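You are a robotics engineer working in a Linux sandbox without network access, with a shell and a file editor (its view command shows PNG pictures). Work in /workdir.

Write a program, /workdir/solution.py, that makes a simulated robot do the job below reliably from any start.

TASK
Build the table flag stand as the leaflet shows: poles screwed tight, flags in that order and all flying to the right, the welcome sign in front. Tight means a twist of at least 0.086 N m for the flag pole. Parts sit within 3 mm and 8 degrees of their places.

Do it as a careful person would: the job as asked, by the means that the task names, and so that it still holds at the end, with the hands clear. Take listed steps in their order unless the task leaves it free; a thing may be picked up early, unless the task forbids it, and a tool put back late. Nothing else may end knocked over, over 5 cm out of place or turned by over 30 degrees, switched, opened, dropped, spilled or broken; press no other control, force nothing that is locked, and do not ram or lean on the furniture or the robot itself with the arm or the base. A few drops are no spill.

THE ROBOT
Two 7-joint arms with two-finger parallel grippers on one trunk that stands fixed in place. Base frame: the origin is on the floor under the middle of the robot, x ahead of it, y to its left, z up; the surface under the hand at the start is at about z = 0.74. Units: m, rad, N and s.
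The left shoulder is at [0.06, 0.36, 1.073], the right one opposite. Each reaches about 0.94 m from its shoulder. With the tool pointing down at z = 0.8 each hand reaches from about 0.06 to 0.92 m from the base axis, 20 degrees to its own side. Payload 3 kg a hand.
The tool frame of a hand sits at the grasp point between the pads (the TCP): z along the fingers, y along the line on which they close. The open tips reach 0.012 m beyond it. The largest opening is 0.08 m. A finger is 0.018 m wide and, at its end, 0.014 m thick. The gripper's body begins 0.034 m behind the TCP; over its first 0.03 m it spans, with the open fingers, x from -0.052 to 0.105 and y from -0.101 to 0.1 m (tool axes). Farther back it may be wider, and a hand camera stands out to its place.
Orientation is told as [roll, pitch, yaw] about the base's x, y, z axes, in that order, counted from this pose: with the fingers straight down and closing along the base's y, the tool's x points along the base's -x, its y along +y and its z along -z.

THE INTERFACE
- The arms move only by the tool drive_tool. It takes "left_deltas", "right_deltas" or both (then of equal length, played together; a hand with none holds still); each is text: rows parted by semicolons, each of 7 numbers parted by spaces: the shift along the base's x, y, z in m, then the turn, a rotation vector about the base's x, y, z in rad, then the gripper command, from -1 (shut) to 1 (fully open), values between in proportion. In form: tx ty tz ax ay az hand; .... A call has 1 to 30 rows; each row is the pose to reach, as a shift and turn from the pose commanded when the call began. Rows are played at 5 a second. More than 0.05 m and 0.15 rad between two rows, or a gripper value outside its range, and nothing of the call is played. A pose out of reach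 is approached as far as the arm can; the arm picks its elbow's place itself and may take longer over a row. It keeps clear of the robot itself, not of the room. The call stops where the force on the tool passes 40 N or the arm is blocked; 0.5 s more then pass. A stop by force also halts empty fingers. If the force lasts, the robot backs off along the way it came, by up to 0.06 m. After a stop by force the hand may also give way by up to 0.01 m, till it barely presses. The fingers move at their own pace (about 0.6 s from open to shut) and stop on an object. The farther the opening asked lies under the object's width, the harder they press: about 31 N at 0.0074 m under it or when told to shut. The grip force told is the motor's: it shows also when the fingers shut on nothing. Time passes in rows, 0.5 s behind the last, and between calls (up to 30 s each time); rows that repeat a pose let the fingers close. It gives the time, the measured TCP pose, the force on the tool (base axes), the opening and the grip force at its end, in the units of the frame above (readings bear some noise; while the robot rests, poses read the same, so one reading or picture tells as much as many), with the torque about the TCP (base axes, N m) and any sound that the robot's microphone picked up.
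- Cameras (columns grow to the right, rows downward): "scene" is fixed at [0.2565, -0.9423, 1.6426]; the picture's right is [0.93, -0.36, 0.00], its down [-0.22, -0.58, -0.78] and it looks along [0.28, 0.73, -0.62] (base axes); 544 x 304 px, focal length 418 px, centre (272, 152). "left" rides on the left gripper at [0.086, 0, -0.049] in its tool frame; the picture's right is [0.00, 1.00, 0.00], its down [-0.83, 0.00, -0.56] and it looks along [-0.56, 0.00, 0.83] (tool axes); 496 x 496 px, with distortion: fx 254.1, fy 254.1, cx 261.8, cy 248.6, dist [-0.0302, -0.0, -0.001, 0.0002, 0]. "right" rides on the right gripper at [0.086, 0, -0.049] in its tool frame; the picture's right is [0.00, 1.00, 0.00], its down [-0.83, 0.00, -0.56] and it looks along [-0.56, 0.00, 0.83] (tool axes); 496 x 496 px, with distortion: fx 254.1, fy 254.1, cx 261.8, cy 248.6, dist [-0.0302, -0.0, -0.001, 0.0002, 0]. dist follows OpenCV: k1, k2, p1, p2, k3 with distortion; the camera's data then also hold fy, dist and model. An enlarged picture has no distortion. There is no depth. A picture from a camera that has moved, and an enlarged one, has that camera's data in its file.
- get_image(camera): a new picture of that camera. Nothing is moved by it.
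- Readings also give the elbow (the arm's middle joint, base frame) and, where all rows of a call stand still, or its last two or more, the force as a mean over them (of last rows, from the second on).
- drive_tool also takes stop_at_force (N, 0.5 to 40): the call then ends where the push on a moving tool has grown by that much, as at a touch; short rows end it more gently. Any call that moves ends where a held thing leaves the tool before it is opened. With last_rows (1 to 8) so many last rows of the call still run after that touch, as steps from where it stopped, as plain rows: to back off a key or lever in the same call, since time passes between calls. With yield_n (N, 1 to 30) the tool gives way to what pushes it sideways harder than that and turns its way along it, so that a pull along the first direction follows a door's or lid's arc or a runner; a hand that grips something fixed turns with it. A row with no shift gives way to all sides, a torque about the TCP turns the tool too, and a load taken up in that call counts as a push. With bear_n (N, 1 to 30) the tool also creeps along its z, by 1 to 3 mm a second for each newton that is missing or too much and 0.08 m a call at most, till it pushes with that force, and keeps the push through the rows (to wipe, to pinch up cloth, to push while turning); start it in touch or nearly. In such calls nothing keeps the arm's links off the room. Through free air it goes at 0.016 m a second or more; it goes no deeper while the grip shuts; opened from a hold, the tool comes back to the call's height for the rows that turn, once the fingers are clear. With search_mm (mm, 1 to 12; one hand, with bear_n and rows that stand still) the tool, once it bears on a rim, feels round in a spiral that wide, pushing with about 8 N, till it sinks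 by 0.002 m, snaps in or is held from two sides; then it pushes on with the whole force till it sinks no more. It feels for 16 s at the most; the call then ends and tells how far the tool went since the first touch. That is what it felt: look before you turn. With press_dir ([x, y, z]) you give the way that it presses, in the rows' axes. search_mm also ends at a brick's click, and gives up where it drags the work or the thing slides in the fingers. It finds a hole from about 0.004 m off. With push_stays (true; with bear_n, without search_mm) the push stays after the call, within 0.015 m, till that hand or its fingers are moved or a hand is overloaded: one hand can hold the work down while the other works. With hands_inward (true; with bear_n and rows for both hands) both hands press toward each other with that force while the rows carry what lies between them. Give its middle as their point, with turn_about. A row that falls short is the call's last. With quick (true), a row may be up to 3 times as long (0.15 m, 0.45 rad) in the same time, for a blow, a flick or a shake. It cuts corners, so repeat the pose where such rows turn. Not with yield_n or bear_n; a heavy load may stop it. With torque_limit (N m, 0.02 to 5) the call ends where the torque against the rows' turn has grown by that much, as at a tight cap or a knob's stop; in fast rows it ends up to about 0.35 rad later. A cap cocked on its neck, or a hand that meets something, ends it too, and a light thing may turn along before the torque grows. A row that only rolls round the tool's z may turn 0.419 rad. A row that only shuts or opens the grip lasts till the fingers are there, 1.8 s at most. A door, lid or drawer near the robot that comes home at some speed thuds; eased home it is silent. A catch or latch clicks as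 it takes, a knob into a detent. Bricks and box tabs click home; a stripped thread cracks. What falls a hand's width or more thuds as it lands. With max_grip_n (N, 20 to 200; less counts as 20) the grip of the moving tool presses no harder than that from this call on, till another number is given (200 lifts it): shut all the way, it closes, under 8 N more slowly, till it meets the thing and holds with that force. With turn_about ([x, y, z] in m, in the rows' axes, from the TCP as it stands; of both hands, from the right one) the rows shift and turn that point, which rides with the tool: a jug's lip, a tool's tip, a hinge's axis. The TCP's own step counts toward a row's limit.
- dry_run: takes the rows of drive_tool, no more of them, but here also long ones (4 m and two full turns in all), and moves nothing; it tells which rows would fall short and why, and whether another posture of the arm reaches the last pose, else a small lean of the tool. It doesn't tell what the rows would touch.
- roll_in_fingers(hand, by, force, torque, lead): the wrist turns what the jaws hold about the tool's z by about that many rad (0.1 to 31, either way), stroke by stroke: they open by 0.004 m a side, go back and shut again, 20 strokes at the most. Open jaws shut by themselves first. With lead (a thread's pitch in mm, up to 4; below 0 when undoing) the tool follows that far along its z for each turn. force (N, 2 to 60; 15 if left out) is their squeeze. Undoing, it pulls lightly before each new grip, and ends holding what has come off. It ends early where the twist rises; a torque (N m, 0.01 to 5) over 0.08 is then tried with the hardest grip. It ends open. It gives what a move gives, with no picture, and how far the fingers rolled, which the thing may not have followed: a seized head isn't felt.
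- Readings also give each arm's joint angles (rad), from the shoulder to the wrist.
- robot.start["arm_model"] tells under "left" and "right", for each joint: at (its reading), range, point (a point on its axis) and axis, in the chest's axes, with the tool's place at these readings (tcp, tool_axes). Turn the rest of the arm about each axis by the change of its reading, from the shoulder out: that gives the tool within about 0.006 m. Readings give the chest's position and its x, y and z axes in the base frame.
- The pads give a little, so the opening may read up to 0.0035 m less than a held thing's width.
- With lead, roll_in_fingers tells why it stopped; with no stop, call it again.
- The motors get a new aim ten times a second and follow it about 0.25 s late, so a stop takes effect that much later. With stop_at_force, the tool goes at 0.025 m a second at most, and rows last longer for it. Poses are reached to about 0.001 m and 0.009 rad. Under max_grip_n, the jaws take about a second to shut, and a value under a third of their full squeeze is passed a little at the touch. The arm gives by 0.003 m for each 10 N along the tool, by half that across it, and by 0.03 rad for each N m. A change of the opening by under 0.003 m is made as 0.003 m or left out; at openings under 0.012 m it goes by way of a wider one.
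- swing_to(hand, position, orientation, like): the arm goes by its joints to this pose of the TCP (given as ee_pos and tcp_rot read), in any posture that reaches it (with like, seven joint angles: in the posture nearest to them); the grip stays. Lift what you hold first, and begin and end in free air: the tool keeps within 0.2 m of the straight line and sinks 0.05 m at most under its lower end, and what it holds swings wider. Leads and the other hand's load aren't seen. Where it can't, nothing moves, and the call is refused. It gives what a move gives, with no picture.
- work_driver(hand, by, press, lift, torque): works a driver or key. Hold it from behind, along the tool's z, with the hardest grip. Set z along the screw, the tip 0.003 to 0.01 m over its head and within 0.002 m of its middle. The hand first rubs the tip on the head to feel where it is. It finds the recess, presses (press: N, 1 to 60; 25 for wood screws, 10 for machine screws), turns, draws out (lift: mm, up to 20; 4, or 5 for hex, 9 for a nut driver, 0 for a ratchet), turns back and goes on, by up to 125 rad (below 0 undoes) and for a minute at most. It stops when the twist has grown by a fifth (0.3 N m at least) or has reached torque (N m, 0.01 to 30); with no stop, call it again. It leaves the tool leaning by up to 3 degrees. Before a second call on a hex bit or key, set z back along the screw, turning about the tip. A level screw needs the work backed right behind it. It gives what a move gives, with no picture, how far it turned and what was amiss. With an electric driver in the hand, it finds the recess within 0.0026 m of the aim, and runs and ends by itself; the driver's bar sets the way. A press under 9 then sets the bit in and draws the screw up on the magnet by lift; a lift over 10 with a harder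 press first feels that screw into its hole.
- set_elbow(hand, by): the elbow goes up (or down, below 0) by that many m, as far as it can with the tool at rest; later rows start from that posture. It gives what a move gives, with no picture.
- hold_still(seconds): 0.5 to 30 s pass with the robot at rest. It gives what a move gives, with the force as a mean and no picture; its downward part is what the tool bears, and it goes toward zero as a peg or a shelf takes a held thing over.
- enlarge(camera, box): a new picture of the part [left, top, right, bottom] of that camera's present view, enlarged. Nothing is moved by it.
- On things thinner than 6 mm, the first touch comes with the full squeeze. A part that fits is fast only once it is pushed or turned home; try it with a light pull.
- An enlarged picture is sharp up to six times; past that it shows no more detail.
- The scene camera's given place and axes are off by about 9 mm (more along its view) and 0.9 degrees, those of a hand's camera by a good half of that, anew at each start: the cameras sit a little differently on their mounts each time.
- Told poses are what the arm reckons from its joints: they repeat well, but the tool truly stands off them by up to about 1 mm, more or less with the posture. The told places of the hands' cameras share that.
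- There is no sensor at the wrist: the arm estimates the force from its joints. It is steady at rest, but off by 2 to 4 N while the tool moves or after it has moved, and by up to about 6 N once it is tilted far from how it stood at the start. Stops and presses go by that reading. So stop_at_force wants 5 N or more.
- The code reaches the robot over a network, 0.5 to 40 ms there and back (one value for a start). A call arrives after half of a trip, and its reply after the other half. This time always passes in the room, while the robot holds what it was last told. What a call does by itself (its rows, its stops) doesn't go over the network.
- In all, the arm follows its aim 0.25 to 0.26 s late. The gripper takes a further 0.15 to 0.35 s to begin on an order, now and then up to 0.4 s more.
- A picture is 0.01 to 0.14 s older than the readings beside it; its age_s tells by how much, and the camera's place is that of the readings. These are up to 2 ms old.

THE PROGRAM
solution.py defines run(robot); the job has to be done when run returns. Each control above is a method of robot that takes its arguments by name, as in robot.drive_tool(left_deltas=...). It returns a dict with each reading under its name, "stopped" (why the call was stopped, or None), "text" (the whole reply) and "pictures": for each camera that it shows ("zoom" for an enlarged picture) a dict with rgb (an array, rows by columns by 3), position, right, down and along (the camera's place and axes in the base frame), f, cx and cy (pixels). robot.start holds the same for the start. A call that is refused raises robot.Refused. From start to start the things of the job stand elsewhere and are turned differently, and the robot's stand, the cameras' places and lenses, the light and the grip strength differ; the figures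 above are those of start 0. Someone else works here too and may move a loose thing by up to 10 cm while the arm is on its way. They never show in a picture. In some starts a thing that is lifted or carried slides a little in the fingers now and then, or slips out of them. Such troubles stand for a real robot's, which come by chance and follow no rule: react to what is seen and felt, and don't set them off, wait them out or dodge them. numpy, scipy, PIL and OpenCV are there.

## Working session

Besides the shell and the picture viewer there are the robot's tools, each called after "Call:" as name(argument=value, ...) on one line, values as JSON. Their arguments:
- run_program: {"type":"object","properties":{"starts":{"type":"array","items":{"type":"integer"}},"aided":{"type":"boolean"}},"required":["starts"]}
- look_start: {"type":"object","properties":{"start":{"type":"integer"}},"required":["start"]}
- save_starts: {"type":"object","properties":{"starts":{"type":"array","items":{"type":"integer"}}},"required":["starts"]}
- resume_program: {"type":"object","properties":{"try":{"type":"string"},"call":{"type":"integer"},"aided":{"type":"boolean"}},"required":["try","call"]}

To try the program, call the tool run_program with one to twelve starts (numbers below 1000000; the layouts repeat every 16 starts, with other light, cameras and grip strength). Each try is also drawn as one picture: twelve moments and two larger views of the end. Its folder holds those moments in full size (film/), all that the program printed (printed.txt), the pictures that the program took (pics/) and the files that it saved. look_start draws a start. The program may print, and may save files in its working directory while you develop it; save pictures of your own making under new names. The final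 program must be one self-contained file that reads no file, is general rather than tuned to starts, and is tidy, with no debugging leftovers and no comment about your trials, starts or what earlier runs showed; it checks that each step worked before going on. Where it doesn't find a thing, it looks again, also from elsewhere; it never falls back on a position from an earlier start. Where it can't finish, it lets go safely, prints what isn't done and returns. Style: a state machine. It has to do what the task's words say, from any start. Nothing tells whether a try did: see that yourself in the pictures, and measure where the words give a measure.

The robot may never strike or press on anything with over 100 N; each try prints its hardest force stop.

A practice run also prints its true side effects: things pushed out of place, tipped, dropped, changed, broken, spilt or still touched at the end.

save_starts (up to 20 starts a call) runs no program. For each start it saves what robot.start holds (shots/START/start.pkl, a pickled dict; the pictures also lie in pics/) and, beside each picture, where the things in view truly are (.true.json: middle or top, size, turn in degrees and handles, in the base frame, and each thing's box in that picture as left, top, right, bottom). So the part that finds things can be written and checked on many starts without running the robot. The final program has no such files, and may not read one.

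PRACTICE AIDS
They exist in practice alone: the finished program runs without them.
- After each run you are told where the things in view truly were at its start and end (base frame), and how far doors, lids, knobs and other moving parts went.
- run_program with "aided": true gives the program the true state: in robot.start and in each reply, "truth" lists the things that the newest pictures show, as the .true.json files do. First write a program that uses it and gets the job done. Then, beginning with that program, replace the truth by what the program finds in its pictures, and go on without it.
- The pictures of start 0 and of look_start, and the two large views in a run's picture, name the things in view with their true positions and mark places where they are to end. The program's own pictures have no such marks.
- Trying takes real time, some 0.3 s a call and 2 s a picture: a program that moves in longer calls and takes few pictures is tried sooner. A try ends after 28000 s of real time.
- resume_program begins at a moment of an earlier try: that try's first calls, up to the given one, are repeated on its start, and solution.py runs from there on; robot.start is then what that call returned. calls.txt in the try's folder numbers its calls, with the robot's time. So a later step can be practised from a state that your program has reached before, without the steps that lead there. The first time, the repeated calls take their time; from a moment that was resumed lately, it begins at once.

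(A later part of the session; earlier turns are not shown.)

```bash
cd /workdir && cat src/h_plan.py
```

```text
# ------------------------------------------------------------------ planning
# A grip is the pose of the tool in the frame of the part that it holds.

YAWS = np.radians(np.arange(0, 360, 15))
WIDE = {"rosette": 50 * MM, "pole": 26 * MM, "flag": 24 * MM, "finial": 32 * MM, "sign": 14 * MM}
CRUISE = TABLE + 0.26       # whatever is above this height passes over everything
SHUT_TIPS = skin([brick((-9, 9), (-14, 14), (-12, 12))], 2 * MM)
EASY = 2.0                  # an effort below this leaves room to spare


def grip_for(kind, yaw=0.0, pitch=0.0, along=0.0):
    tips = 12 * MM * math.cos(pitch) + 9 * MM * abs(math.sin(pitch))
    height = {"rosette": tips + 2 * MM, "pole": POLE_LENGTH - 16 * MM, "flag": FLAG_HEIGHT - 9 * MM,
              "finial": BALL_HEIGHT, "sign": SIGN_HEIGHT - 1 * MM}[kind]
    return Pose([along, 0, height], tool_frame(yaw, pitch))


def fitting_grips(kind):
    """The upright grips in which a part can be fitted."""
    return [grip_for(kind, yaw) for yaw in ((0,) if kind in ROUND else (0, math.pi))]


def fetching_grips(kind):
    """Grips that only serve to bring a part nearer: leaning ones, and those off the middle of a flat part."""
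    pitches = np.radians([0, 15, 25, 35, 45, -15, -25])
    if kind in ROUND:
        return [grip_for(kind, 0, pitch) for pitch in pitches]
    offsets = (0, 0.03, 0.05, 0.07) if kind == "flag" else (0, 0.02, 0.04, -0.02, -0.04)
    return [grip_for(kind, *way).raised(4 * MM) for way in itertools.product((0, math.pi), pitches, offsets)]


def holds(kind, pose, grip):
    """The poses in which the tool can hold a part that has this pose; a round part may be turned."""
    return [spun(pose, yaw) @ grip for yaw in (YAWS if kind in ROUND else (0,))]


def overhead(arm, pose, hang):
    """Where the tool cruises above a pose, with something that hangs this far below it."""
    return arm.pulled_in(Pose(at_height(pose.p, max(pose.p[2], CRUISE + hang)), pose.R))


def column(arm, pose, rise=0.05, hang=0.06):
    """Some of the poses on the way down to a pose, whose last part is plumb."""
    low = pose.raised(rise)
    way = overhead(arm, low, hang).p - low.p
    return [pose, pose.raised(rise / 2), low] + [low.shifted(share * way) for share in (0.2, 0.45, 0.7)]


def cheapest(rated, nothing=(math.inf, None)):
    return min(rated, key=lambda item: item[0], default=nothing)


def easiest(arm, poses, opening, points, rise=0.05):
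    """Of some poses of the tool, the one that is easiest to come down to, after its effort."""
    return cheapest((effort(arm, column(arm, pose, rise), opening, points), pose) for pose in poses if arm.slack(pose) > 0)


def withdrawn(pose, distance):
    """A leaning tool's pose, drawn back on the level."""
    return pose.shifted(-distance * unit(at_height(pose.R[:, 2], 0)))


def pushing(flag_pose, axes, gap):
    """The pose in which the tips of shut fingers stand this far behind the top of a flag's panel."""
    tips = SHUT_TIPS @ axes.T @ flag_pose.R
    height = -9 * MM - tips[:, 2].min()
    return Pose(flag_pose([0.06, gap - tips[tips[:, 2] + height < 2 * MM, 1].min(), FLAG_HEIGHT + height]), axes)


def backed(pose, distance):
    """A tool's pose, drawn back along its fingers."""
    return pose @ Pose([0, 0, -distance])


# The flags leave no room for an upright hand over the slot.  So the sign goes into the slot's mouth
# leaning to the front, and the finger that it then rests on raises it until it drops in.
SIGN_LEAN = math.radians(44)
LEANING_SIGN = Pose([0, 1.6 * MM, -1.5 * MM], turn([SIGN_LEAN, 0, 0]))


def righting(slot, grip):
    """The poses in which the front one of the open fingers raises the leaning sign."""
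    tip = np.array([0, -math.copysign(WIDE["sign"] / 2, grip.R[1, 1]), 12 * MM])
    poses = []
    for share in np.linspace(0, 1, 19):
        sign = slot @ Pose(LEANING_SIGN.p * (1, 1 - share, 1), turn([(1 - share) * SIGN_LEAN, 0, 0]))
        axes = slot.R @ turn([SIGN_LEAN + share * math.radians(9), 0, 0]) @ grip.R
        poses.append(Pose(sign([grip.p[0], -1.5 * MM, (23 + 5 * math.sqrt(share)) * MM]) - axes @ tip, axes))
    return poses


# A part that has fallen over is pinched wherever there is room.  Mostly the other hand then has to take it over.
PINCH_ROOM = 10 * MM        # by how much the fingers open wider than the part
HEAVINESS = {"pole": 25.0, "sign": 10.0}    # the effort for each metre that a part's middle lies beside its grip
FINE_SKINS = {kind: skin(SHAPES[kind], 2.5 * MM) for kind in STEPS}


def pinches(thing):
    """Where a part can be pinched: a point, the line on which the fingers close, and its width there (mm)."""
    _, through, along = np.eye(3)
    if thing.kind == "flag":
        return ([((0, 0, z), through, 11.3) for z in (9, 28, 47)] + [((x, 0, 28), along, 56) for x in (0, 5)]
                + [((x, 0, z), through, 1.4) for x, z in ((30, 8), (55, 8), (77, 8), (77, 28), (77, 48), (55, 48), (30, 48))])
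    if thing.kind == "sign":
        return [((x, 0, z), line, width) for x in (-48, -25, 0, 25, 48)
                for z, line, width in ((7, through, 3), (18, along, 36), (29, through, 3))]
    rings = {"rosette": [(5, 34)], "finial": [(2, 13.2), (22.8, 16)],
             "pole": [(15, 16), (45, 11.8), (60, 11.8), (75, 11.8), (90, 11.8), (105, 11.8), (169, 5.6)]}
    level = math.atan2(thing.pose.R[2, 1], thing.pose.R[2, 0])
    return [((0, 0, z), yawed(level + angle) @ through, width)
            for z, width in rings[thing.kind] for angle in (0, 0.3, -0.3, 0.8, -0.8, 1.57)]


def pinching_grips(thing, points):
    """Grips on a part as it lies, as deep as the points round it allow, each with the part's width and the depth it lacks."""
    down, points = -thing.pose.R[2], points[np.linalg.norm(points - thing.points.mean(0), axis=1) < 0.17]
    for (point, line, width), angle in itertools.product(pinches(thing), np.radians([0, 12, -12, 25, -25, 38, -38, 50, -50])):
        along = turn(angle * line) @ unit(down - (down @ line) * line + 1e-9)
        if along @ down < 0.55:
            continue
        for lack in MM * np.array([0, 3, 6, 8] + [10.5] * (thing.kind == "sign")):
            grip = backed(Pose(MM * np.array(point), np.c_[np.cross(line, along), line, along]), lack)
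            if box_gap(thing.pose @ backed(grip, 1.5 * MM), finger_boxes(width * MM + PINCH_ROOM), points) > 0.5 * MM:
                if box_gap(grip, finger_boxes((width + 1.6) * MM), FINE_SKINS[thing.kind], -1) > 0:
                    yield from ((spun(grip, yaw), width * MM, lack) for yaw in (0, math.pi))
                break


def lever(kind, pose, grip):
    """The effort of holding a part in a pose against its weight."""
    return HEAVINESS.get(kind, 3.0) * flat_distance(pose(probes(kind)[0]), pose(grip.p))


def stands(grip):
    """Whether a part can be stood on the table in this grip."""
    return grip.R[2, 2] < -0.67 and box_gap(grip, hand_boxes(0.03), floor=0.0) > 0.8 * MM


def plumb(grip):
    """Whether a part can be fitted in this grip."""
    return grip.R[2, 2] < -0.99 and np.linalg.norm(grip.p[:2]) < 5 * MM


def taking_grips(kind, grip, width):
    """The grips in which a second hand can take over a part that is held in another, after their effort."""
    hand, rated = grip(skin(box_pieces(hand_boxes(width + PINCH_ROOM)) + box_pieces(finger_boxes(width)))), []
    for take, rise in itertools.product(fitting_grips(kind) + fetching_grips(kind), (0, 6 * MM * (kind == "finial"))):
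        for pose in holds(kind, ORIGIN, backed(take, rise)):
            if -0.87 < pose.R[:, 2] @ grip.R[:, 2] < 0.65:
                gap = min(box_gap(backed(pose, back), hand_boxes(WIDE[kind]), hand, -1) for back in (0, 0.02, 0.05))
                if gap > 4 * MM:
                    rated.append((2 * math.exp(-gap / 0.008) + 0.7 * (not plumb(take)) + pose.lean / 2 + 10 * abs(take.p[0]), pose))
    return sorted(rated, key=lambda item: item[0])


def flattened(thing):
    """A fallen part's pose, turned about its middle until it lies flat."""
    up, middle = thing.pose.R[2], probes(thing.kind)[0]
    flat = unit(up * ((1, 1, 0) if thing.kind in ROUND else (0, 1, 0)) + 1e-9)
    axis = np.cross(flat, up)
    return thing.pose @ Pose(middle, turn(axis * math.atan2(np.linalg.norm(axis), flat @ up) / (np.linalg.norm(axis) + 1e-9))) @ Pose(-middle)


def footprint_depth(corners, points):
    """How far points lie inside the outline that some corners have, seen from above."""
    return -(np.c_[points[:, :2], np.ones(len(points))] @ ConvexHull(corners[:, :2]).equations.T).max(1)


def pressing(point, axes):
    """The pose in which the tips of shut fingers touch a point from above."""
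    tips = SHUT_TIPS @ axes.T
    return Pose(point - tips[tips[:, 2] < tips[:, 2].min() + 1.5 * MM].mean(0), axes)


def meetings(giver, grip, take):
    """Poses of a part between the arms in which the two hands that hold it lean toward each other."""
    axis = np.cross(grip.R[:, 2], take.R[:, 2])
    axis, angle = unit(axis), math.acos(grip.R[:, 2] @ take.R[:, 2])
    for z, x, y, share, heading in itertools.product((0.89, 0.98), (0.45, 0.52, 0.4, 0.6), (0, 0.12, -0.12),
                                                     (0.5, 0.75), (1.57, 1.1, 2.0)):
        down, ahead = turn(share * angle * axis) @ grip.R[:, 2], yawed(-giver.side * heading)[:, 0]
        axes = np.c_[np.cross(ahead, -UP), ahead, -UP] @ np.array([axis, np.cross(down, axis), down])
        yield Pose([x, y, z], axes) @ Pose(-(grip.p + take.p) / 2)


# How a part is to be taken.  It goes to its post, or only nearer if that is None;
# swing tells how far a flag has to be pushed round on its peg first.  For a fallen part,
# width tells how wide it is at the grasp, or end where the tool is to drag it to.
Plan = collections.namedtuple("Plan", "cost arm thing grasp post swing width end", defaults=[None] * 7)
NO_PLAN = Plan(math.inf)


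class Planner:
    def __init__(self, scene, arms):
        self.scene, self.arms = scene, arms

    def grasp(self, arm, thing, grip, points):
        """The easiest pose of the tool for taking a part, after its effort."""
        poses = holds(thing.kind, thing.pose, grip)
        for other in self.scene.fallen():       # it must not get between the fingers
            poses = [pose for pose in poses if box_gap(pose, finger_boxes(0.0), other.points) > MM]
        return easiest(arm, poses, WIDE[thing.kind], points if thing.kind in ROUND else np.r_[points, thing.points])

    def delivery(self, arm, kind, grip, post, part=None):
        """The easiest pose of the tool with a part just over its seat, after its effort."""
        if kind == "sign":
            points = self.scene.points_later(part)
            leaning, poses = self.scene.slot @ LEANING_SIGN @ grip, righting(self.scene.slot, grip)
            cost = max(effort(arm, [leaning] + column(arm, backed(leaning, 0.06)), 3 * MM, points),
                       effort(arm, poses[::6] + column(arm, backed(poses[-1], 0.06)), WIDE[kind], points))
            return cost / 3, leaning
        points = self.scene.points(part, *self.scene.on_post(post))
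        poses = holds(kind, self.scene.seat(kind, post).raised(3 * MM), grip)
        return easiest(arm, poses, WIDE[kind], points, ENTRIES[kind] - SEATS[kind] + 20 * MM)

    def direct(self, things, post):
        """The best plan to take one of some like parts straight to a post."""
        plans, kind = [], things[0].kind
        for arm, grip in itertools.product(self.arms, fitting_grips(kind)):
            delivery = self.delivery(arm, kind, grip, post, things[0] if len(things) == 1 else None)[0]
            for thing in things if delivery < math.inf else ():
                cost, grasp = self.grasp(arm, thing, grip, self.scene.points(thing))
                # Parts far to the right go first, while there are posts that the right arm reaches.
                first = 4 * (thing.pose.p[1] - min(other.pose.p[1] for other in things)) if kind != "pole" else 0.0
                plans.append(Plan(cost + delivery + min(first, 1.5), arm, thing, grasp, post))
        return cheapest(plans, NO_PLAN)

    def swings(self, thing):
        """The angles by which a flag in the rack can be swung toward the robot without striking anything."""
        rack, peg = self.scene.find("rack"), self.scene.peg_under(thing)
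        if thing.kind != "flag" or peg is None:
            return []
        points = self.scene.points(thing, rack, peg)
        points = points[np.linalg.norm(points - thing.pose.p, axis=1) < 0.13]
        free = []
        for swing in wrap(rack.pose.yaw - thing.pose.yaw - np.radians([20, 35, 50, 62, 74])):
            own = spun(thing.pose, swing).inverse()(points)
            if np.linalg.norm(own - np.clip(own, (0, 0, 0), (0.085, 0, FLAG_HEIGHT)), axis=1).min(initial=1) < 7 * MM:
                break
            free += [swing] if swing < -0.2 else []
        return free

    def fetch(self, things):
        """The best plan to bring one of some parts nearer."""
        plans = []
        for thing in things:
            points = self.scene.points(thing)
            for swing in [0.0] + self.swings(thing):
                swung = Thing(thing.kind, spun(thing.pose, swing))
                for arm, grip in itertools.product(self.arms, fetching_grips(thing.kind)):
                    cost, grasp = self.grasp(arm, swung, grip, points)
                    plans.append(Plan(cost + 15 * abs(grip.p[0]) + 0.7 * bool(swing), arm, thing, grasp, None, swing))
        return cheapest(plans, NO_PLAN)

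    def next_move(self, things, post):
        """A plan that brings one of some standing parts to a post, or else nearer to it."""
        plan = self.direct(things, post) if things else NO_PLAN
        if plan.cost > 2 * EASY:
            fetch = self.fetch([thing for thing in things if not thing.fetched])
            if fetch.cost + 1.0 < plan.cost:
                return fetch
        return plan

    def post_for(self, arm, thing, grip):
        """A post that a held part can go to now, or None."""
        posts = self.scene.posts_for(thing) if thing.kind == self.scene.step and plumb(grip) else []
        return next((post for post in posts if self.delivery(arm, thing.kind, grip, post, thing)[0] < 2 * EASY), None)

    def rescue(self, thing, others=None):
        """The best plan to pick up a part that has fallen over."""
        others, plans = self.scene.points(thing) if others is None else others, []
        points = np.r_[others, thing.points]
        for (grip, width, lack), arm in itertools.product(pinching_grips(thing, others), self.arms):
            grasp, weight = thing.pose @ grip, lever(thing.kind, thing.pose, grip)
            poses = [backed(grasp, back) for back in (1.5 * MM, 0.015, 0.035)] + column(arm, backed(grasp, 0.06), 0.0)[2:]
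            cost = effort(arm, poses, width + PINCH_ROOM, points) if weight < 1.5 else math.inf
            if cost < math.inf:
                cost = max(cost, effort(arm, column(arm, poses[0])[1:], width, others))
                plans.append(Plan(cost + weight + 40 * lack + (not stands(grip)), arm, thing, grasp, width=width))
        for plan in sorted((plan for plan in plans if plan.cost < math.inf), key=lambda it: it.cost)[:40]:
            grip = thing.pose.inverse() @ plan.grasp
            if stands(grip) or taking_grips(thing.kind, grip, plan.width):
                return plan
        return NO_PLAN

    def drag_goals(self, thing, flat):
        """Where a fallen part can be dragged to on a straight way, the roomiest and nearest places first."""
        others, corners, rated = self.scene.points(thing), flat.corners, []
        level = corners[:, 2].min()
        walls = others[(others[:, 2] > level + 4 * MM) & (others[:, 2] < level + 0.05)]
        walls = walls[footprint_depth(np.r_[corners, thing.corners], walls) < -2 * MM]
        for heading, length in itertools.product(YAWS, (0.03, 0.06, 0.09, 0.12, 0.15)):
            shift = length * yawed(heading)[:, 0]
            there = self.scene.laid(thing.kind, flat.pose.shifted(shift))
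            middle, floor = there.points.mean(0), there.corners[:, 2].min()
            above = others[others[:, 2] > floor + 4 * MM]
            if (middle[0] > 0.37 and abs(middle[1]) < 0.5 and floor < level + MM
                    and footprint_depth(np.r_[corners, corners + shift], walls).max() < MM
                    and footprint_depth(there.corners, above).max() < 0):
                room = np.linalg.norm(above[:, :2] - middle[:2], axis=1) + ramp(above[:, 2] - floor, 0.04, 0.0) * 0.04
                rated.append((8 * length + 15 * max(middle[0] - 0.68, 0) - 40 * min(room.min(), 0.11), there))
        return sorted(rated, key=lambda item: item[0])

    def drag(self, thing):
        """The best plan to drag a fallen part to where it can be picked up."""
        others, flat = self.scene.points(thing), self.scene.laid(thing.kind, flattened(thing))
        middle, inner, _ = probes(thing.kind)
        spots = flat.pose((middle + 0.6 * np.r_[[[0, 0, 0]], inner[:4]]) * ((0, 0, 1) if thing.kind in ROUND else 1))
        spots[:, 2] = flat.top if thing.kind in ROUND else flat.corners[:, 2].min() + 5 * MM
        starts = [(effort(arm, column(arm, pose), 0.0, others) + 10 * flat_distance(spot, spots[0]), arm, pose)
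                  for arm, spot, yaw, pitch in itertools.product(self.arms, spots, YAWS[::2], np.radians([0, 20, 35, -20]))
                  for pose in [pressing(spot, tool_frame(yaw, pitch))]]
        starts = sorted((start for start in starts if start[0] < math.inf), key=lambda item: item[0])[:25]
        plans = []
        for rating, there in self.drag_goals(thing, flat)[:15] if starts else ():
            way = there.pose.p - flat.pose.p
            cost, arm, start = cheapest(
                (cost + effort(arm, [pose.shifted(share * way * (1, 1, 0)) for share in (0.25, 0.5, 0.75)]
                               + column(arm, pose.shifted(way)), 0.0, others), arm, pose) for cost, arm, pose in starts)
            if cost < math.inf:
                cost += rating / 2 + min(self.rescue(there, others).cost, 10.0)
                plans.append(Plan(cost, arm, thing, start, end=start.shifted(way * (1, 1, 0))))
        return cheapest(plans, NO_PLAN)

    def hand_over(self, giver, taker, thing, grip):
        """The pose in which a held part is offered to the other hand, and that hand's grip."""
        points, width, kind = self.scene.points(thing), giver.opening, thing.kind
        hand, room = skin(box_pieces(hand_boxes(width)), 10 * MM), KDTree(points)
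        best = math.inf, None, None
        for rating, take in taking_grips(kind, grip, width)[:6]:
            for rank, pose in enumerate(meetings(giver, grip, take)):
                offer, grasp, own = pose @ grip, pose @ take, pose(SKINS[kind])
                cost = rating + 0.01 * rank + lever(kind, pose, take) / 2
                if cost + 1.2 > best[0] or own[:, 2].min() < TABLE + 0.03 or room.query(own)[0].min() < 0.03:
                    continue
                cost += effort(giver, column(giver, offer) + [backed(offer, 0.08), backed(offer, 0.15)], width, points)
                if cost < best[0]:
                    cost += effort(taker, [grasp @ Pose([0, y, -0.06]) for y in (-0.025, 0.025)]
                                   + column(taker, backed(grasp, 0.15)), WIDE[kind], np.r_[points, offer(hand)])
                    best = cheapest([best, (cost + effort(taker, [grasp], WIDE[kind], points) / 4, pose, take)])
        if best[0] == math.inf:
            raise Trouble(f"the {kind} can't be handed over")
        return best[1:]

    def hemmed_in(self):
        """The parts that the erected poles and their flags would keep the arms from."""
        def blocked(thing):
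            grips = fitting_grips("finial") if thing.kind == "finial" else fetching_grips("sign")
            points = self.scene.points_later(thing)
            return all(self.grasp(arm, thing, grip, points)[0] > EASY for arm in self.arms for grip in grips)

        return [thing for thing in self.scene.at_hand("finial", "sign") if not thing.fetched and blocked(thing)]

    def free_spots(self, thing):
        """Places on the bare table between the arms, the best first."""
        points = np.concatenate([self.scene.points(thing), self.scene.points_later(thing)])[:, :2]
        spots = [np.array([x, y, TABLE]) for x in np.arange(0.35, 0.72, 0.03) for y in np.arange(-0.3, 0.40, 0.03)]
        rooms = [np.linalg.norm(points - spot[:2], axis=1).min() for spot in spots]
        order = np.argsort([abs(spot[1]) + 0.5 * abs(spot[0] - 0.42) - 3 * min(room, 0.08) for spot, room in zip(spots, rooms)])
        return [spots[k] for k in order if rooms[k] > 0.04]

    def put_down(self, arm, thing, grip):
        """The pose in which a held part is best left on the table, to go on from there with ease."""
        kind, now = thing.kind, self.scene.points(thing)
        then = self.scene.points_later(thing) if kind in ("finial", "sign") else now
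        takers = [(taker, taking) for taker in self.arms for taking in fitting_grips(kind)]
        if kind not in ROUND:
            post = self.scene.posts_for(thing)[0]
            takers = [way for way in takers if self.delivery(way[0], kind, way[1], post, thing)[0] < 1.5 * EASY]
        best = math.inf, None
        for spot in self.free_spots(thing)[:60]:
            poses = [spun(Pose(spot), yaw) for yaw in YAWS]
            rated = [(easiest(arm, [pose @ grip], WIDE[kind], now)[0], pose) for pose in poses]
            for cost, pose in sorted(rated, key=lambda item: item[0])[:1 if kind in ROUND else 8]:
                there = Thing(kind, pose)
                if cost < best[0] and KDTree(now).query(there.points)[0].min() > 0.02 and there.points[:, 0].min() > 0.325:
                    onward = [self.grasp(taker, there, taking, then)[0] for taker, taking in takers]
                    best = cheapest([best, (max(cost - 0.5, (max if kind in ROUND else min)(onward, default=9)), pose)])
            if best[0] < EASY:
                break
        if best[1] is None:
            raise Trouble(f"there is no room to put a {kind} down")
        return best[1]

    def lay_down(self, arm, thing, grip):
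        """A pose of the upright tool just over the table, where there is room for the held part to fall over."""
        points = self.scene.points(thing)
        for spot in self.free_spots(thing):
            poses = [Pose(spot + 0.02 * UP, tool_frame(yaw)) for yaw in YAWS]
            poses = [pose for pose in poses if (own := (pose @ grip.inverse())(SKINS[thing.kind]))[:, 0].min() > 0.34
                     and KDTree(points[:, :2]).query(own[:, :2])[0].min() > 0.025]
            cost, pose = easiest(arm, poses, arm.opening + 2 * PINCH_ROOM, points)
            if cost < 1.5 * EASY:
                return pose
        raise Trouble(f"there is no room to lay a {thing.kind} down")

    def swing_stroke(self, flag, swing):
        """The arm that pushes a flag round on its peg, and its poses; the tool may straighten as it comes nearer."""
        points, rated = self.scene.points(flag), []
        for arm, yaw, pitch in itertools.product(self.arms, YAWS, np.radians([0, 15, 25, 35, -15, -22, -28, -35])):
            start = pushing(flag.pose, tool_frame(yaw, pitch), 5 * MM)
            cost = easiest(arm, [start], 0.0, np.r_[points, flag.points])[0]
            for straightening in (0.0, 0.5) if cost < math.inf else ():
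                poses = [pushing(spun(flag.pose, share * swing), tool_frame(yaw, pitch * (1 - share * straightening)), 0.0)
                         for share in np.linspace(0, 1, 13)]
                rated.append((cost + effort(arm, poses[4:12:4] + column(arm, poses[-1]), 0.0, points), arm, [start] + poses))
        cost, arm, poses = cheapest(rated, (math.inf, None, None))
        if cost == math.inf:
            raise Trouble("no arm can swing a flag round")
        return arm, poses

    def viewpoint(self, part):
        """An arm, and a pose from which it can look at a mounted part."""
        points, rated = self.scene.points(), []
        for arm, grip in itertools.product(self.arms, fitting_grips(part.kind)):
            if part.kind == "sign":
                poses = [backed(self.scene.slot @ LEANING_SIGN @ grip, 0.06)]
            else:
                poses = holds(part.kind, self.scene.seat(part.kind, part.post).raised(0.065), grip)
            rated.append((*easiest(arm, poses, WIDE[part.kind], points, 0.0), arm))
        cost, pose, arm = cheapest(rated)
        if cost == math.inf:
            raise Trouble(f"no arm can look at the {part.kind}")
        return arm, pose

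    def regrasp(self, part):
        """An arm, and the pose in which it can take hold of a mounted part; a flag is taken by its panel."""
        points, seat, rated = self.scene.points(*self.scene.on_post(part.post)), self.scene.seat(part.kind, part.post), []
        for arm, grip in itertools.product(self.arms, fitting_grips(part.kind)):
            if part.kind == "flag":
                grip = grip.shifted([0.05, 0, 11 * MM])
                cost = effort(arm, column(arm, part.pose @ grip) + [seat @ grip], WIDE["flag"], self.scene.points(part))
                rated.append((cost, part.pose @ grip, arm))
            else:
                rated.append((*self.grasp(arm, part, grip, points), arm))
        cost, pose, arm = cheapest(rated)
        if cost == math.inf:
            raise Trouble(f"no arm can take hold of the {part.kind}")
        return arm, pose

    def wrench_strokes(self, pole):
        """Arms and their tightening strokes, the easiest first; the tool leans far enough for its body to pass the pole's tip."""
        point, points = pole.pose.p + (SHOULDER_HEIGHT - 12 * MM) * UP, self.scene.points(pole)
        rated = []
        for arm, side in itertools.product(self.arms, np.radians(np.arange(-90, 121, 15))):
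            stroke = [Pose(point, tool_frame(arm.azimuth(point) + side - angle, -1.1)) for angle in np.arange(0, 0.41, 0.05)]
            cost = effort(arm, stroke[::4] + column(arm, withdrawn(stroke[0], 0.06)), 30 * MM, points)
            rated.append((cost + 0.3 * abs(side - 0.2) + 0.5 * min(flat_distance(arm.pose.p, point), 0.3), arm, stroke))
        return [(arm, stroke) for cost, arm, stroke in sorted(rated, key=lambda item: item[0]) if cost < math.inf]
```

```bash
cd /workdir && cat src/j_work.py
```

```text
# ------------------------------------------------------------------ skills

# How far a part may shift (mm) and turn (mrad) in the fingers: across the pads, through them, and along its own z.
PLAY = {"rosette": (2, 0.3, 2, 5, 30, 0), "pole": (0.6, 0.3, 3, 5, 30, 0), "flag": (0.5, 0.3, 3, 5, 80, 40),
        "finial": (0.3, 0.3, 3, 15, 15, 0), "sign": (1, 0.5, 3, 10, 30, 3)}


class Worker:
    """The motions and measurements that the job is made of."""

    def __init__(self, robot):
        self.robot = robot
        self.arms = [Arm(robot, name) for name in HANDS]
        self.scene = Scene()
        self.planner = Planner(self.scene, self.arms)
        self.aim = None     # the arm that was sent somewhere last, and the pose
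        self.load = None    # the part that is held
        self.holder = None  # the arm that holds it
        self.grip = None
        self.fumbles = 0    # the setbacks since it was taken

    @property
    def load_pose(self):
        return self.holder.pose @ self.grip.inverse()

    # -------- getting about

    def hang(self, arm):
        """How far below the tool's point the hand and its load can reach."""
        if arm is not self.holder:
            return 0.06
        return max(0.06, np.linalg.norm(SKINS[self.load.kind] - self.grip.p, axis=1).max())

    def make_way(self, arm):
        for other in self.arms:
            if other is not arm:
                self.park(other)

    def travel(self, arm, goal):
        """Goes straight to a pose that is near and has room on the way, else over everything."""
        self.make_way(arm)
        self.aim = arm, goal
        poses = arm.line(arm.pose, goal, Arm.NEAR)
        if (arm is self.holder or flat_distance(arm.pose.p, goal.p) > 0.15
                or effort(arm, poses, arm.asked, self.scene.points()) > EASY):
            poses = self.swing_over(arm, goal)
        arm.follow(poses + [goal])

    def swing_over(self, arm, goal):
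        """Rises and swings over everything until it stands above a pose.  Returns the way down to it."""
        first, last = (overhead(arm, pose, self.hang(arm)) for pose in (arm.pose, goal))
        stop = arm.play(arm.line(arm.pose, first, 0.025) + arm.line(first, arm.upright(first), Arm.TRAVEL))
        if arm.pose.p[2] < first.p[2] - 0.02:
            raise Trouble(f"the {arm.name} arm could not rise ({stop})")
        arm.swing_to(arm.upright(last))
        return arm.line(arm.pose, last, Arm.TRAVEL) + arm.line(last, goal, 0.025)

    def aloft(self, arm, x, y, yaw=0.0):
        """Goes to a pose high over the table, unless it is there."""
        goal = arm.upright(overhead(arm, Pose([x, y, 1.12], tool_frame(yaw)), self.hang(arm)))
        if np.linalg.norm(arm.pose.p - goal.p) > 0.01:
            self.swing_over(arm, goal)

    def park(self, arm):
        wall = self.scene.wall[0, 1] if len(self.scene.wall) else 0.56
        self.aloft(arm, 0.36, min(0.6 * arm.side, wall - 0.16))

    def back_off(self, arm):
        """Takes the hand a little way out of whatever it was doing."""
        if arm.holds() and not arm.loaded:
            arm.jaws(min(arm.opening + 16 * MM, Arm.OPEN))
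        if arm.pose.p[2] < CRUISE + 0.11:
            away = arm.pose.raised(0.09) if arm.loaded and arm.pose.lean < 0.7 else backed(arm.pose, 0.09)
            arm.play(arm.line(arm.pose, away, 8 * MM))

    # -------- measuring

    def screens(self, view, thing):
        """The pieces of other things that may hide a thing, or be taken for it."""
        def distance(other):
            return np.linalg.norm(other.points.mean(0) - view.eye.p)

        return [piece for other in self.scene.things if other is not thing and other.kind not in FIXTURES + ("peg",)
                and (other.golden and thing.golden or distance(other) < distance(thing)) for piece in other.pieces]

    def measure(self, view, thing, spread, reach, screens=None, guesses=None, pivot=ORIGIN, shape=None):
        """A thing's pose in a picture, from the best of some guesses; Trouble if it isn't there."""
        screens = self.screens(view, thing) if screens is None else screens
        fits = [fit([view], shape or thing.shape, guess, thing.feature, spread, reach, screens, pivot)
                for guess in guesses or [thing.pose]]
        pose, quality = max(fits, key=lambda found: found[1])
        thing.doubts = 0 if quality >= 0.5 else thing.doubts + 1
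        if thing.doubts:
            raise Trouble(f"a {thing.kind} is not where it was expected")
        return pose

    def sight(self, arm, thing, reach):
        """Measures a standing thing from where the hand is."""
        points = thing.points
        view = arm.look(points[points[:, 2] > points[:, 2].max() - 0.06], reach + (3 if thing.kind in ROUND else 12) * MM)
        spread = {"flag": (8, 8, 0.3, 3, 3, 100), "sign": (8, 8, 0.3, 3, 0, 20),
                  "pole": (5, 5, 0.3, 8, 8, 0)}.get(thing.kind, (8, 8, 0.2, 0, 0, 0))
        if thing.post is not None:      # its place is known, but it may sit too high
            spread = (1.5, 1.5, 3) + spread[3:]
        turns = {"flag": (0.0, -0.15, 0.15), "sign": np.arange(-4, 5) * 0.025}.get(thing.kind, (0.0,))
        shape = SIGN_EDGE if thing.kind == "sign" else thing.shape
        peg = self.scene.peg_under(thing) if thing.kind == "flag" else None
        thing.pose = self.measure(view, thing, spread, reach, guesses=[spun(thing.pose, angle) for angle in turns], shape=shape)
        if peg:
            peg.pose = Pose(thing.pose.p)

    def sight_post(self, view, target):
        """Measures where a post stands, by its flag if it has one and then by its topmost part."""
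        scene, post = self.scene, target.post
        flag = scene.find("flag", post)
        screens = [piece for other in scene.things if other.post != post and other.golden or other is self.load
                   for piece in other.pieces]
        if flag:
            found = self.measure(view, flag, (6, 6, 0.2, 0, 0, 60), 8 * MM, screens)
            scene.shift_post(post, found.p - flag.pose.p)
            flag.pose = found
            screens += flag.pieces
        tip = POLE_LENGTH * UP if target.kind == "pole" else np.zeros(3)
        lean = 3 if target.kind == "pole" else 0
        found = self.measure(view, target, (6, 6, 0.05, lean, lean, 0), (2 if flag else 8) * MM, screens, pivot=Pose(tip))
        scene.shift_post(post, found(tip) - target.pose(tip))

    def fit_load(self, views, axis, turns, play, shape, screens):
        """Measures how the held part sits in the fingers; it may have slid along an axis, and turned between the pads."""
        tool, part = self.holder.pose, self.load
        across = unit(np.cross(tool.R[:, 1], axis))
        frame = Pose(tool.p, np.c_[across, np.cross(axis, across), axis])
        own, fits = frame.inverse() @ self.load_pose, []
        for slide, (pitch, yaw) in itertools.product((0, 6 * MM, 12 * MM), turns):
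            guess = frame.nudged([0, 0, -slide, 0, pitch, yaw]) @ own
            left_out = [guess(piece) for piece in part.shape[len(shape):]]
            pose, quality = fit(views, shape, guess, part.feature, play, 6 * MM, screens + left_out, own.inverse())
            fits.append((quality - 0.1 * bool(fits), pose))
            if fits[-1][0] > 0.85:
                break
        quality, pose = max(fits, key=lambda found: found[0])
        if quality < 0.5:
            raise Trouble(f"the {part.kind} has shifted in the fingers")
        part.pose, self.grip = pose, pose.inverse() @ tool

    def check_load(self, views):
        """Measures the held part in pictures of its own hand."""
        part, turns = self.load, [(0, 0)]
        part.pose = self.load_pose
        if part.kind == "flag":
            droop = np.sign(-self.grip.R[1, 1] * (self.grip.p[0] - 0.045))
            turns = list(itertools.product((0, 0.15 * droop, 0.3 * droop), (0, -0.06, 0.06)))
        shape = part.shape[:1] if part.kind == "finial" else part.shape     # the ball mirrors the hand, and has no clear outline
        self.fit_load(views, part.pose.R[:, 2], turns, PLAY[part.kind], shape, self.screens(views[0], part))

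    def check_seat(self, arm, part):
        """Measures a mounted part from where the hand is.  Returns how far it is too high, and turned."""
        seat = self.scene.seat(part.kind, part.post)
        if part.kind == "sign":
            view, shape, screens = self.sight_slot(arm, part), SIGN_IN_SLOT, []
            part.pose, spread = self.scene.seat(part.kind, part.post), (1, 0.4, 3, 80, 20, 3)
        else:
            view, shape, screens = arm.look(np.r_[part.points, seat(SKINS[part.kind])], 8 * MM), part.shape, None
            spread = (0.4, 0.4, 3, 0, 0, 80 * (part.kind == "flag"))
        places = [part.pose] + [Pose(seat.p, part.pose.R)] * int(part.pose.p[2] > seat.p[2] + 4 * MM)
        guesses = [spun(pose, angle) for pose in places for angle in ((0, -0.15, 0.15) if part.kind == "flag" else (0,))]
        part.pose = self.measure(view, part, spread, 6 * MM, screens, guesses, shape=shape)
        return part.pose.p[2] - seat.p[2], 0.0 if part.kind in ROUND else wrap(part.pose.yaw - seat.yaw)

    def look_at_load(self):
        points = self.load_pose(SKINS[self.load.kind])
        return self.holder.look(np.r_[points, points - 10 * MM * UP], 10 * MM)

    def vantage(self, arm, poses, target):
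        """Of some poses of the tool, a free one from which the target and the load show against a plain background."""
        tip = target.points[target.points[:, 2].argmax()]
        golden = np.concatenate([thing.points for thing in self.scene.things
                                 if thing.golden and thing is not self.load and thing.post != target.post])
        points = self.scene.points(self.load)

        def cost(pose):
            eye = (pose @ MOUNT).p
            rays = (golden - eye) / np.linalg.norm(golden - eye, axis=1, keepdims=True)
            apart = [np.linalg.norm(rays - unit(point - eye), axis=1).min() for point in (tip, (pose @ self.grip.inverse()).p)]
            return effort(arm, [pose], arm.asked, points) + 3 * math.exp(-apart[0] / 0.04) + 2 * math.exp(-apart[1] / 0.06)

        return min(poses, key=cost)

    # -------- taking and leaving

    def come_down(self, arm, goal, height):
        """Comes to a pose from straight above, ready to stop at a touch."""
        arm.move(goal.raised(height))
        for force in (9, 12):
            if not arm.feel(goal.p - arm.pose.p, Arm.GENTLE, force):
                return arm.settle(goal, 0.6 * MM)
        raise Trouble("the fingers met something on their way down")

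    def grasp(self, arm, thing, grasp):
        """Looks at a part from close by and shuts the fingers on it."""
        grip, expected = thing.pose.inverse() @ grasp, thing.pose
        arm.asked = WIDE[thing.kind]
        self.travel(arm, arm.pulled_in(grasp.raised(0.055)))
        self.sight(arm, thing, 14 * MM)
        if thing.kind == "pole":
            tip = POLE_LENGTH * UP
            thing.pose = Pose(thing.pose(tip) - tip, expected.R)
        grasp = Pose(thing.pose.p, yawed(thing.pose.yaw)) @ grip
        self.come_down(arm, grasp, thing.points[:, 2].max() - grasp.p[2] + 20 * MM)
        self.shut_on(arm, thing, grip, grasp)

    def shut_on(self, arm, thing, grip, grasp):
        """Shuts the fingers, which have been brought to a grasp, and makes the part their load."""
        arm.jaws(0.0)
        if not arm.holds():
            thing.doubts += thing is not self.load
            raise Trouble(f"the fingers missed the {thing.kind}")
        if self.holder:
            self.holder.loaded = False
        self.grip = grip @ Pose(grasp.inverse()(arm.pose.p) * (1, 0, 1))     # the pads centre the part
        self.load, self.holder, self.fumbles, arm.loaded = thing, arm, 0, True

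    def take(self, arm, thing, grasp):
        self.grasp(arm, thing, grasp)
        arm.move(arm.pose.raised({"flag": 0.05, "pole": 0.04, "sign": 0.02}.get(thing.kind, 0.03)), 8 * MM)
        if thing.kind != "sign":
            self.check_load([self.look_at_load()])

    def unload(self, pose, post=None):
        """Notes that the held part now rests at a pose, on the table or on a post."""
        self.load.pose, self.load.post, self.holder.loaded = pose, post, False
        self.load = self.holder = self.grip = None

    def lose_load(self):
        """Notes that the held part has gone down from where it was: onto its post, or astray."""
        part = self.load
        self.unload(self.load_pose)
        part.post, part.fetched, part.drags = self.scene.post_under(part), False, 0
        if part.post is None:
            part.pose, part.doubts = part.pose.raised(TABLE - part.points[:, 2].min()), 1
        else:
            part.pose = self.scene.seat(part.kind, part.post)

    def check_hold(self):
        arm = self.holder
        arm.loaded = False
        arm.jaws(0.0)
        arm.loaded = arm.holds()
        if not arm.loaded:
            self.lose_load()

    def lower(self, level, step):
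        """Lowers the held part until its foot is at a level, or rests on something.  Returns what is missing."""
        for force in (8, 11):
            way = self.load_pose.p[2] - level
            if way > 0.8 * MM:
                self.holder.feel(-way * UP, step, force)
        return self.load_pose.p[2] - level

    def put_down(self):
        """Stands the held part on the table, where it can be taken again for its post."""
        arm, part = self.holder, self.load
        pose = self.planner.put_down(arm, part, self.grip)
        self.travel(arm, pose.raised(0.035) @ self.grip)
        if part.kind != "sign":
            self.check_load([self.look_at_load()])
        arm.move(pose.raised(0.02) @ self.grip, 8 * MM)
        if self.lower(TABLE + 5 * MM, 2 * MM) < 2 * MM:
            self.lower(TABLE + 0.1 * MM, Arm.CREEP)
        self.unload(Pose(at_height(self.load_pose.p, TABLE), yawed(self.load_pose.yaw)))
        part.fetched = True
        for _ in range(0 if part.kind in ROUND else 2):     # a plate on its edge falls over if it is let go at once
            arm.jaws(arm.opening + 3.3 * MM)
        arm.jaws(WIDE[part.kind])
        arm.move(arm.pose.raised(0.055), 10 * MM)
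        self.sight(arm, part, 8 * MM)

    def swing(self, flag, angle):
        """Pushes a flag round on its peg, until its panel is within reach."""
        goal = flag.pose.yaw + angle
        arm, poses = self.planner.swing_stroke(flag, angle)
        arm.asked = 0.0
        self.travel(arm, arm.pulled_in(poses[0].raised(0.055)))
        expected = flag.pose
        self.sight(arm, flag, 14 * MM)
        mend = Pose(flag.pose.p, yawed(flag.pose.yaw)) @ expected.inverse()
        poses = [Pose(mend(pose.p), pose.R) for pose in poses]
        self.come_down(arm, poses[0], 18 * MM)
        arm.follow(poses, stop_at_force=14)
        flag.pose = Pose(flag.pose.p, yawed(goal))
        off = 4 * MM * flag.pose.R[:, 1]
        arm.follow([arm.pose.shifted(off)] + arm.line(arm.pose.shifted(off), arm.pose.shifted(off + 0.055 * UP), Arm.NEAR))
        self.sight(arm, flag, 8 * MM)

    # -------- rescuing

    def reach_in(self, arm, grasp, beyond=0.0):
        """Comes to a grasp along the fingers; a touch may end the way a little early."""
        ready = backed(grasp, 25 * MM)
        arm.move(ready, 10 * MM)
        arm.settle(ready, 0.6 * MM)
        for force, back, step in ((9, 6 * MM, Arm.GENTLE), (7, -beyond, Arm.CREEP), (10, 3 * MM, Arm.CREEP)):
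            if grasp.inverse()(arm.pose.p)[2] < -back - 0.5 * MM:
                arm.feel(backed(grasp, back).p - arm.pose.p, step, force)
        if grasp.inverse()(arm.pose.p)[2] < -4.5 * MM:
            raise Trouble("the fingers met something on their way in")

    def pick_up(self, arm, thing, grasp, width):
        """Looks at a fallen part from close by, pinches it and lifts it."""
        grip, level = thing.pose.inverse() @ grasp, thing.pose.inverse() @ Pose(grasp.p)
        arm.asked = width + PINCH_ROOM
        self.travel(arm, arm.pulled_in(backed(grasp, 0.06)))
        thing.pose = self.measure(arm.look(thing.points, 10 * MM), thing, (4, 4, 0.3, 5, 5, 40), 6 * MM, pivot=level)
        grasp = thing.pose @ grip
        self.reach_in(arm, grasp, 1.5 * MM)
        self.shut_on(arm, thing, grip, grasp)
        if abs(arm.opening + MM - width) > 3.5 * MM:
            self.lose_load()
            raise Trouble(f"the fingers have a wrong hold of the {thing.kind}")
        arm.move(arm.pose.raised(0.05), 6 * MM)

    def drag(self, arm, thing, start, end):
        """Presses the tips of shut fingers onto a fallen part, and draws it along."""
        arm.asked = 0.0
        self.travel(arm, arm.pulled_in(start.raised(0.06)))
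        arm.move(start.raised(thing.top - start.p[2] + 25 * MM))
        thing.doubts, thing.drags = 1, thing.drags + 1
        arm.feel(start.raised(-8 * MM).p - arm.pose.p, 2 * MM, 8)
        here, way = arm.pose, end.p - start.p
        arm.play([here] * 4 + arm.line(here, here.shifted(way), 4 * MM), bear_n=5, press_dir=(-UP).tolist())
        thing.pose = thing.pose.shifted(at_height(arm.pose.p - here.p, 0))
        arm.move(arm.pose.raised(0.06), 8 * MM)

    def hand_over(self):
        """Lets the other hand take the held part from above, so that it can be stood up."""
        giver, part = self.holder, self.load
        taker = next(arm for arm in self.arms if arm is not giver)
        pose, take = self.planner.hand_over(giver, taker, part, self.grip)
        self.travel(giver, pose @ self.grip)
        taker.asked, grasp = WIDE[part.kind], self.load_pose @ take
        self.aim = taker, grasp @ Pose([0, -0.025, -0.06])
        taker.follow(self.swing_over(taker, backed(grasp, 0.15)))
        if part.kind != "sign":     # it can't slide far in a pinch by its edges, and shows badly against the white hand
            views = []
            for side in (-0.025, 0.025):
                taker.move(grasp @ Pose([0, side, -0.06]))
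                views.append(taker.look(self.load_pose(SKINS[part.kind]), 15 * MM))
            tips = [giver.pose(piece) for piece in box_pieces(finger_boxes(giver.opening)[::2])]
            turns = [(pitch, 0) for pitch in (0, 0.15, -0.15, 0.3, -0.3)]
            self.fit_load(views, -giver.pose.R[:, 2], turns, (3, 2, 3, 20, 80, 20), part.shape, tips)
            grasp = self.load_pose @ take
        taker.move(backed(grasp, 0.06))
        self.reach_in(taker, grasp)
        self.shut_on(taker, part, take, grasp)
        giver.jaws(giver.opening + PINCH_ROOM)
        giver.move(backed(giver.pose, 0.04), 5 * MM, stop_at_force=12)
        giver.move(backed(giver.pose, 0.11))

    def lay_down(self):
        """Lays the held part on the table, however it sits in the fingers."""
        arm = self.holder
        self.travel(arm, self.planner.lay_down(arm, self.load, self.grip).raised(self.hang(arm)))
        self.let_down()

    def let_down(self):
        """Lowers the held part onto whatever is under it, and leaves it there."""
        arm = self.holder
        arm.feel((TABLE - arm.pose.p[2]) * UP, Arm.GENTLE, 9)
        self.lose_load()
        self.back_off(arm)

    # -------- fitting

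    def line_up(self, post):
        """Brings the held part just over its post, by a picture that shows both.  Returns the pose of its seat."""
        arm, part, scene = self.holder, self.load, self.scene
        kind = part.kind
        cost, seated = self.planner.delivery(arm, kind, self.grip, post, part)
        if cost == math.inf:
            raise Trouble(f"the {kind} can't be brought to its post")
        axes = yawed((seated @ self.grip.inverse()).yaw)
        entry = ENTRIES[kind] - SEATS[kind]
        target = scene.find({"rosette": "stud", "pole": "rosette"}.get(kind, "pole"), post)
        over = Pose(scene.seat(kind, post).p, axes).raised(entry + 20 * MM) @ self.grip
        self.travel(arm, self.vantage(arm, [over @ Pose([0, y, 0]) for y in (-0.02, 0.02, -0.03, 0.03, -0.04, 0.04)], target))

        part.pose = self.load_pose
        own = SKINS[kind]
        foot = part.pose(own[(own[:, 2] < 0.06) & (np.linalg.norm(own[:, :2], axis=1) < 0.02)])
        top = target.points[target.points[:, 2] > target.points[:, 2].max() - 0.025]
        view = arm.look(np.r_[foot, top], 9 * MM)
        self.check_load([view] if kind == "rosette" else [view, self.look_at_load()])
        self.sight_post(view, target)
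        seat = Pose(scene.seat(kind, post).p, axes)
        if kind == "pole":
            over = view.tool.shifted(seat.raised(entry).p - part.pose.p)
        else:
            over = seat.raised(entry) @ self.grip
        high, low = over.raised(15 * MM), over.raised(2 * MM)
        arm.follow(arm.line(arm.pose, high, Arm.NEAR) + arm.line(high, low, 7 * MM))
        arm.settle(low, point=self.grip.inverse().p)
        return seat

    def thread_on(self, post):
        """Gets the held part's hole onto its post.  Returns the pose of its seat."""
        arm, kind = self.holder, self.load.kind
        inside = BASE_TOP + ENTRIES[kind] - 4 * MM
        for attempt in range(3):
            seat = self.line_up(post)
            arm.feel(-8 * MM * UP)
            if self.load_pose.p[2] > inside:
                arm.play([arm.pose] * 6, bear_n=5, **({"search_mm": 3} if attempt else {}))
            if self.load_pose.p[2] < inside:
                return seat
            arm.move(arm.pose.raised(20 * MM))
        raise Trouble(f"the {kind} does not go onto its post")

    def drive_home(self, seat, post):
        """Brings the held part, which is on its post, down to its seat and leaves it there."""
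        arm, part = self.holder, self.load
        if part.kind == "finial":
            arm.play([arm.pose] * 10, bear_n=20)
        elif part.kind != "pole":
            missing = self.lower(seat.p[2] + 0.5 * MM, Arm.GENTLE)
            if missing > ENTRIES[part.kind] - SEATS[part.kind] - 9 * MM:
                raise Trouble(f"the {part.kind} sticks on its post")
            if missing > 4 * MM:    # it is jammed in the fingers; once let go it lines up with its post
                seat = seat.raised(missing)
        self.unload(seat, post)
        if part.kind == "pole":
            self.spin(arm, part)
        arm.jaws(WIDE[part.kind])
        arm.move(arm.pose.raised(0.05), 10 * MM)

    def spin(self, arm, pole):
        """Spins a pole down its thread by its tip, until the twist rises."""
        for _ in range(4):
            stop = arm.call(self.robot.roll_in_fingers, hand=arm.name, by=31, force=30, torque=0.1, lead=1.0)
            arm.asked = arm.opening
            pole.spun += arm.reply.get("fingers rolled", 0.0)
            if stop and "twist" not in stop:
                raise Trouble(f"the pole could not be spun ({stop})")
            if pole.spun > (0.5 if stop else 1.4) * THREAD_TURN:     # weak fingers slip on the tip before the twist rises
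                return
            if stop:    # the thread has caught too soon
                arm.call(self.robot.roll_in_fingers, hand=arm.name, by=-pole.spun - 1, force=30, lead=-1.0)
                pole.spun = 0.0
        raise Trouble("the pole does not run down its thread")

    def reseat(self, arm, part, grasp):
        """Takes hold of a part that sits badly on its post, turns it the right way and drives it home."""
        post = part.post
        self.grasp(arm, part, grasp)
        seat, pose = self.scene.seat(part.kind, post), self.load_pose
        angle = wrap(seat.yaw - pose.yaw) if part.kind == "flag" else 0.0
        arm.follow([spun(pose, share * angle) @ self.grip for share in np.linspace(0, 1, 2 + int(abs(angle) / 0.08))])
        self.drive_home(seat, post)

    def sight_slot(self, arm, sign):
        """A picture of the sign and of the slot, whose place is measured by the nearest rosette."""
        scene = self.scene
        rosette = min((scene.find("rosette", post) for post in (1, 2)), key=lambda it: flat_distance(it.pose.p, (arm.pose @ MOUNT).p))
        view = arm.look(np.r_[sign.points, rosette.points], 8 * MM)
        shift = self.measure(view, rosette, (3, 3, 0.3, 0, 0, 0), 5 * MM, scene.find("pole", rosette.post).pieces).p - rosette.pose.p
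        for post in POSTS:
            scene.shift_post(post, shift)
        return view

    def slot_in(self, post):
        """Sets the held sign's foot into the slot's mouth, and raises the sign until it drops in."""
        arm, sign, scene = self.holder, self.load, self.scene
        self.travel(arm, backed(scene.slot @ LEANING_SIGN @ self.grip, 0.06))
        arm.move(backed(arm.pose, -0.045), 8 * MM)
        for attempt in range(5):
            sign.pose = self.load_pose
            view = self.sight_slot(arm, sign)
            sign.pose = self.measure(view, sign, (5, 0.5, 0.3, 10, 3, 3), 6 * MM, [], pivot=Pose(self.grip.p))
            self.grip = sign.pose.inverse() @ view.tool
            mouth = scene.slot @ LEANING_SIGN
            if attempt and np.all(np.abs(mouth.inverse()(sign.pose.p)) < (0.9 * MM, 1.3 * MM, 2 * MM)):
                break
            ready = backed(mouth @ self.grip, 5 * MM)
            arm.move(backed(arm.pose, 5 * MM * bool(attempt)))
            arm.move(ready, 5 * MM)
            arm.settle(ready)
            arm.feel(5.7 * MM * ready.R[:, 2], force=8)
        else:
            raise Trouble("the sign does not find the slot")
        poses = righting(scene.slot, self.grip)
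        self.unload(scene.seat("sign", post), post)
        arm.jaws(WIDE["sign"])
        arm.follow(arm.line(arm.pose, poses[0], 2 * MM) + poses + poses[-1:] * 4, stop_at_force=15)
        arm.move(backed(arm.pose, 0.06), 8 * MM)

    def wrench(self, pole):
        """Tightens a pole by its thick shaft, where the fingers have twice the lever, until they slip."""
        for arm, stroke in self.planner.wrench_strokes(pole):
            arm.asked, outside = 30 * MM, withdrawn(stroke[0], 0.06)
            self.make_way(arm)
            way = self.swing_over(arm, outside)
            if arm.can_follow(way + arm.line(outside, stroke[0], Arm.NEAR) + stroke):
                break
        else:
            raise Trouble("there is no room to tighten a pole")
        self.aim = arm, outside
        arm.follow(way + [outside])
        self.measure(arm.look(pole.points, 8 * MM), pole, (3, 3, 3, 3, 3, 0), 6 * MM, [])
        for _ in range(2):
            arm.move(stroke[0], 10 * MM)
            arm.settle(stroke[0], 0.6 * MM)
            arm.jaws(0.0)
            if not 8 * MM < arm.opening < 14 * MM:
                raise Trouble("the fingers missed the pole's shaft")
            stop = arm.play([Pose(arm.pose.p, pose.R @ stroke[0].R.T @ arm.pose.R) for pose in stroke])
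            arm.jaws(30 * MM)
            if stop:
                raise Trouble(f"the tightening stroke was cut short ({stop})")
        arm.move(stroke[0], 10 * MM)
        arm.move(outside)
```

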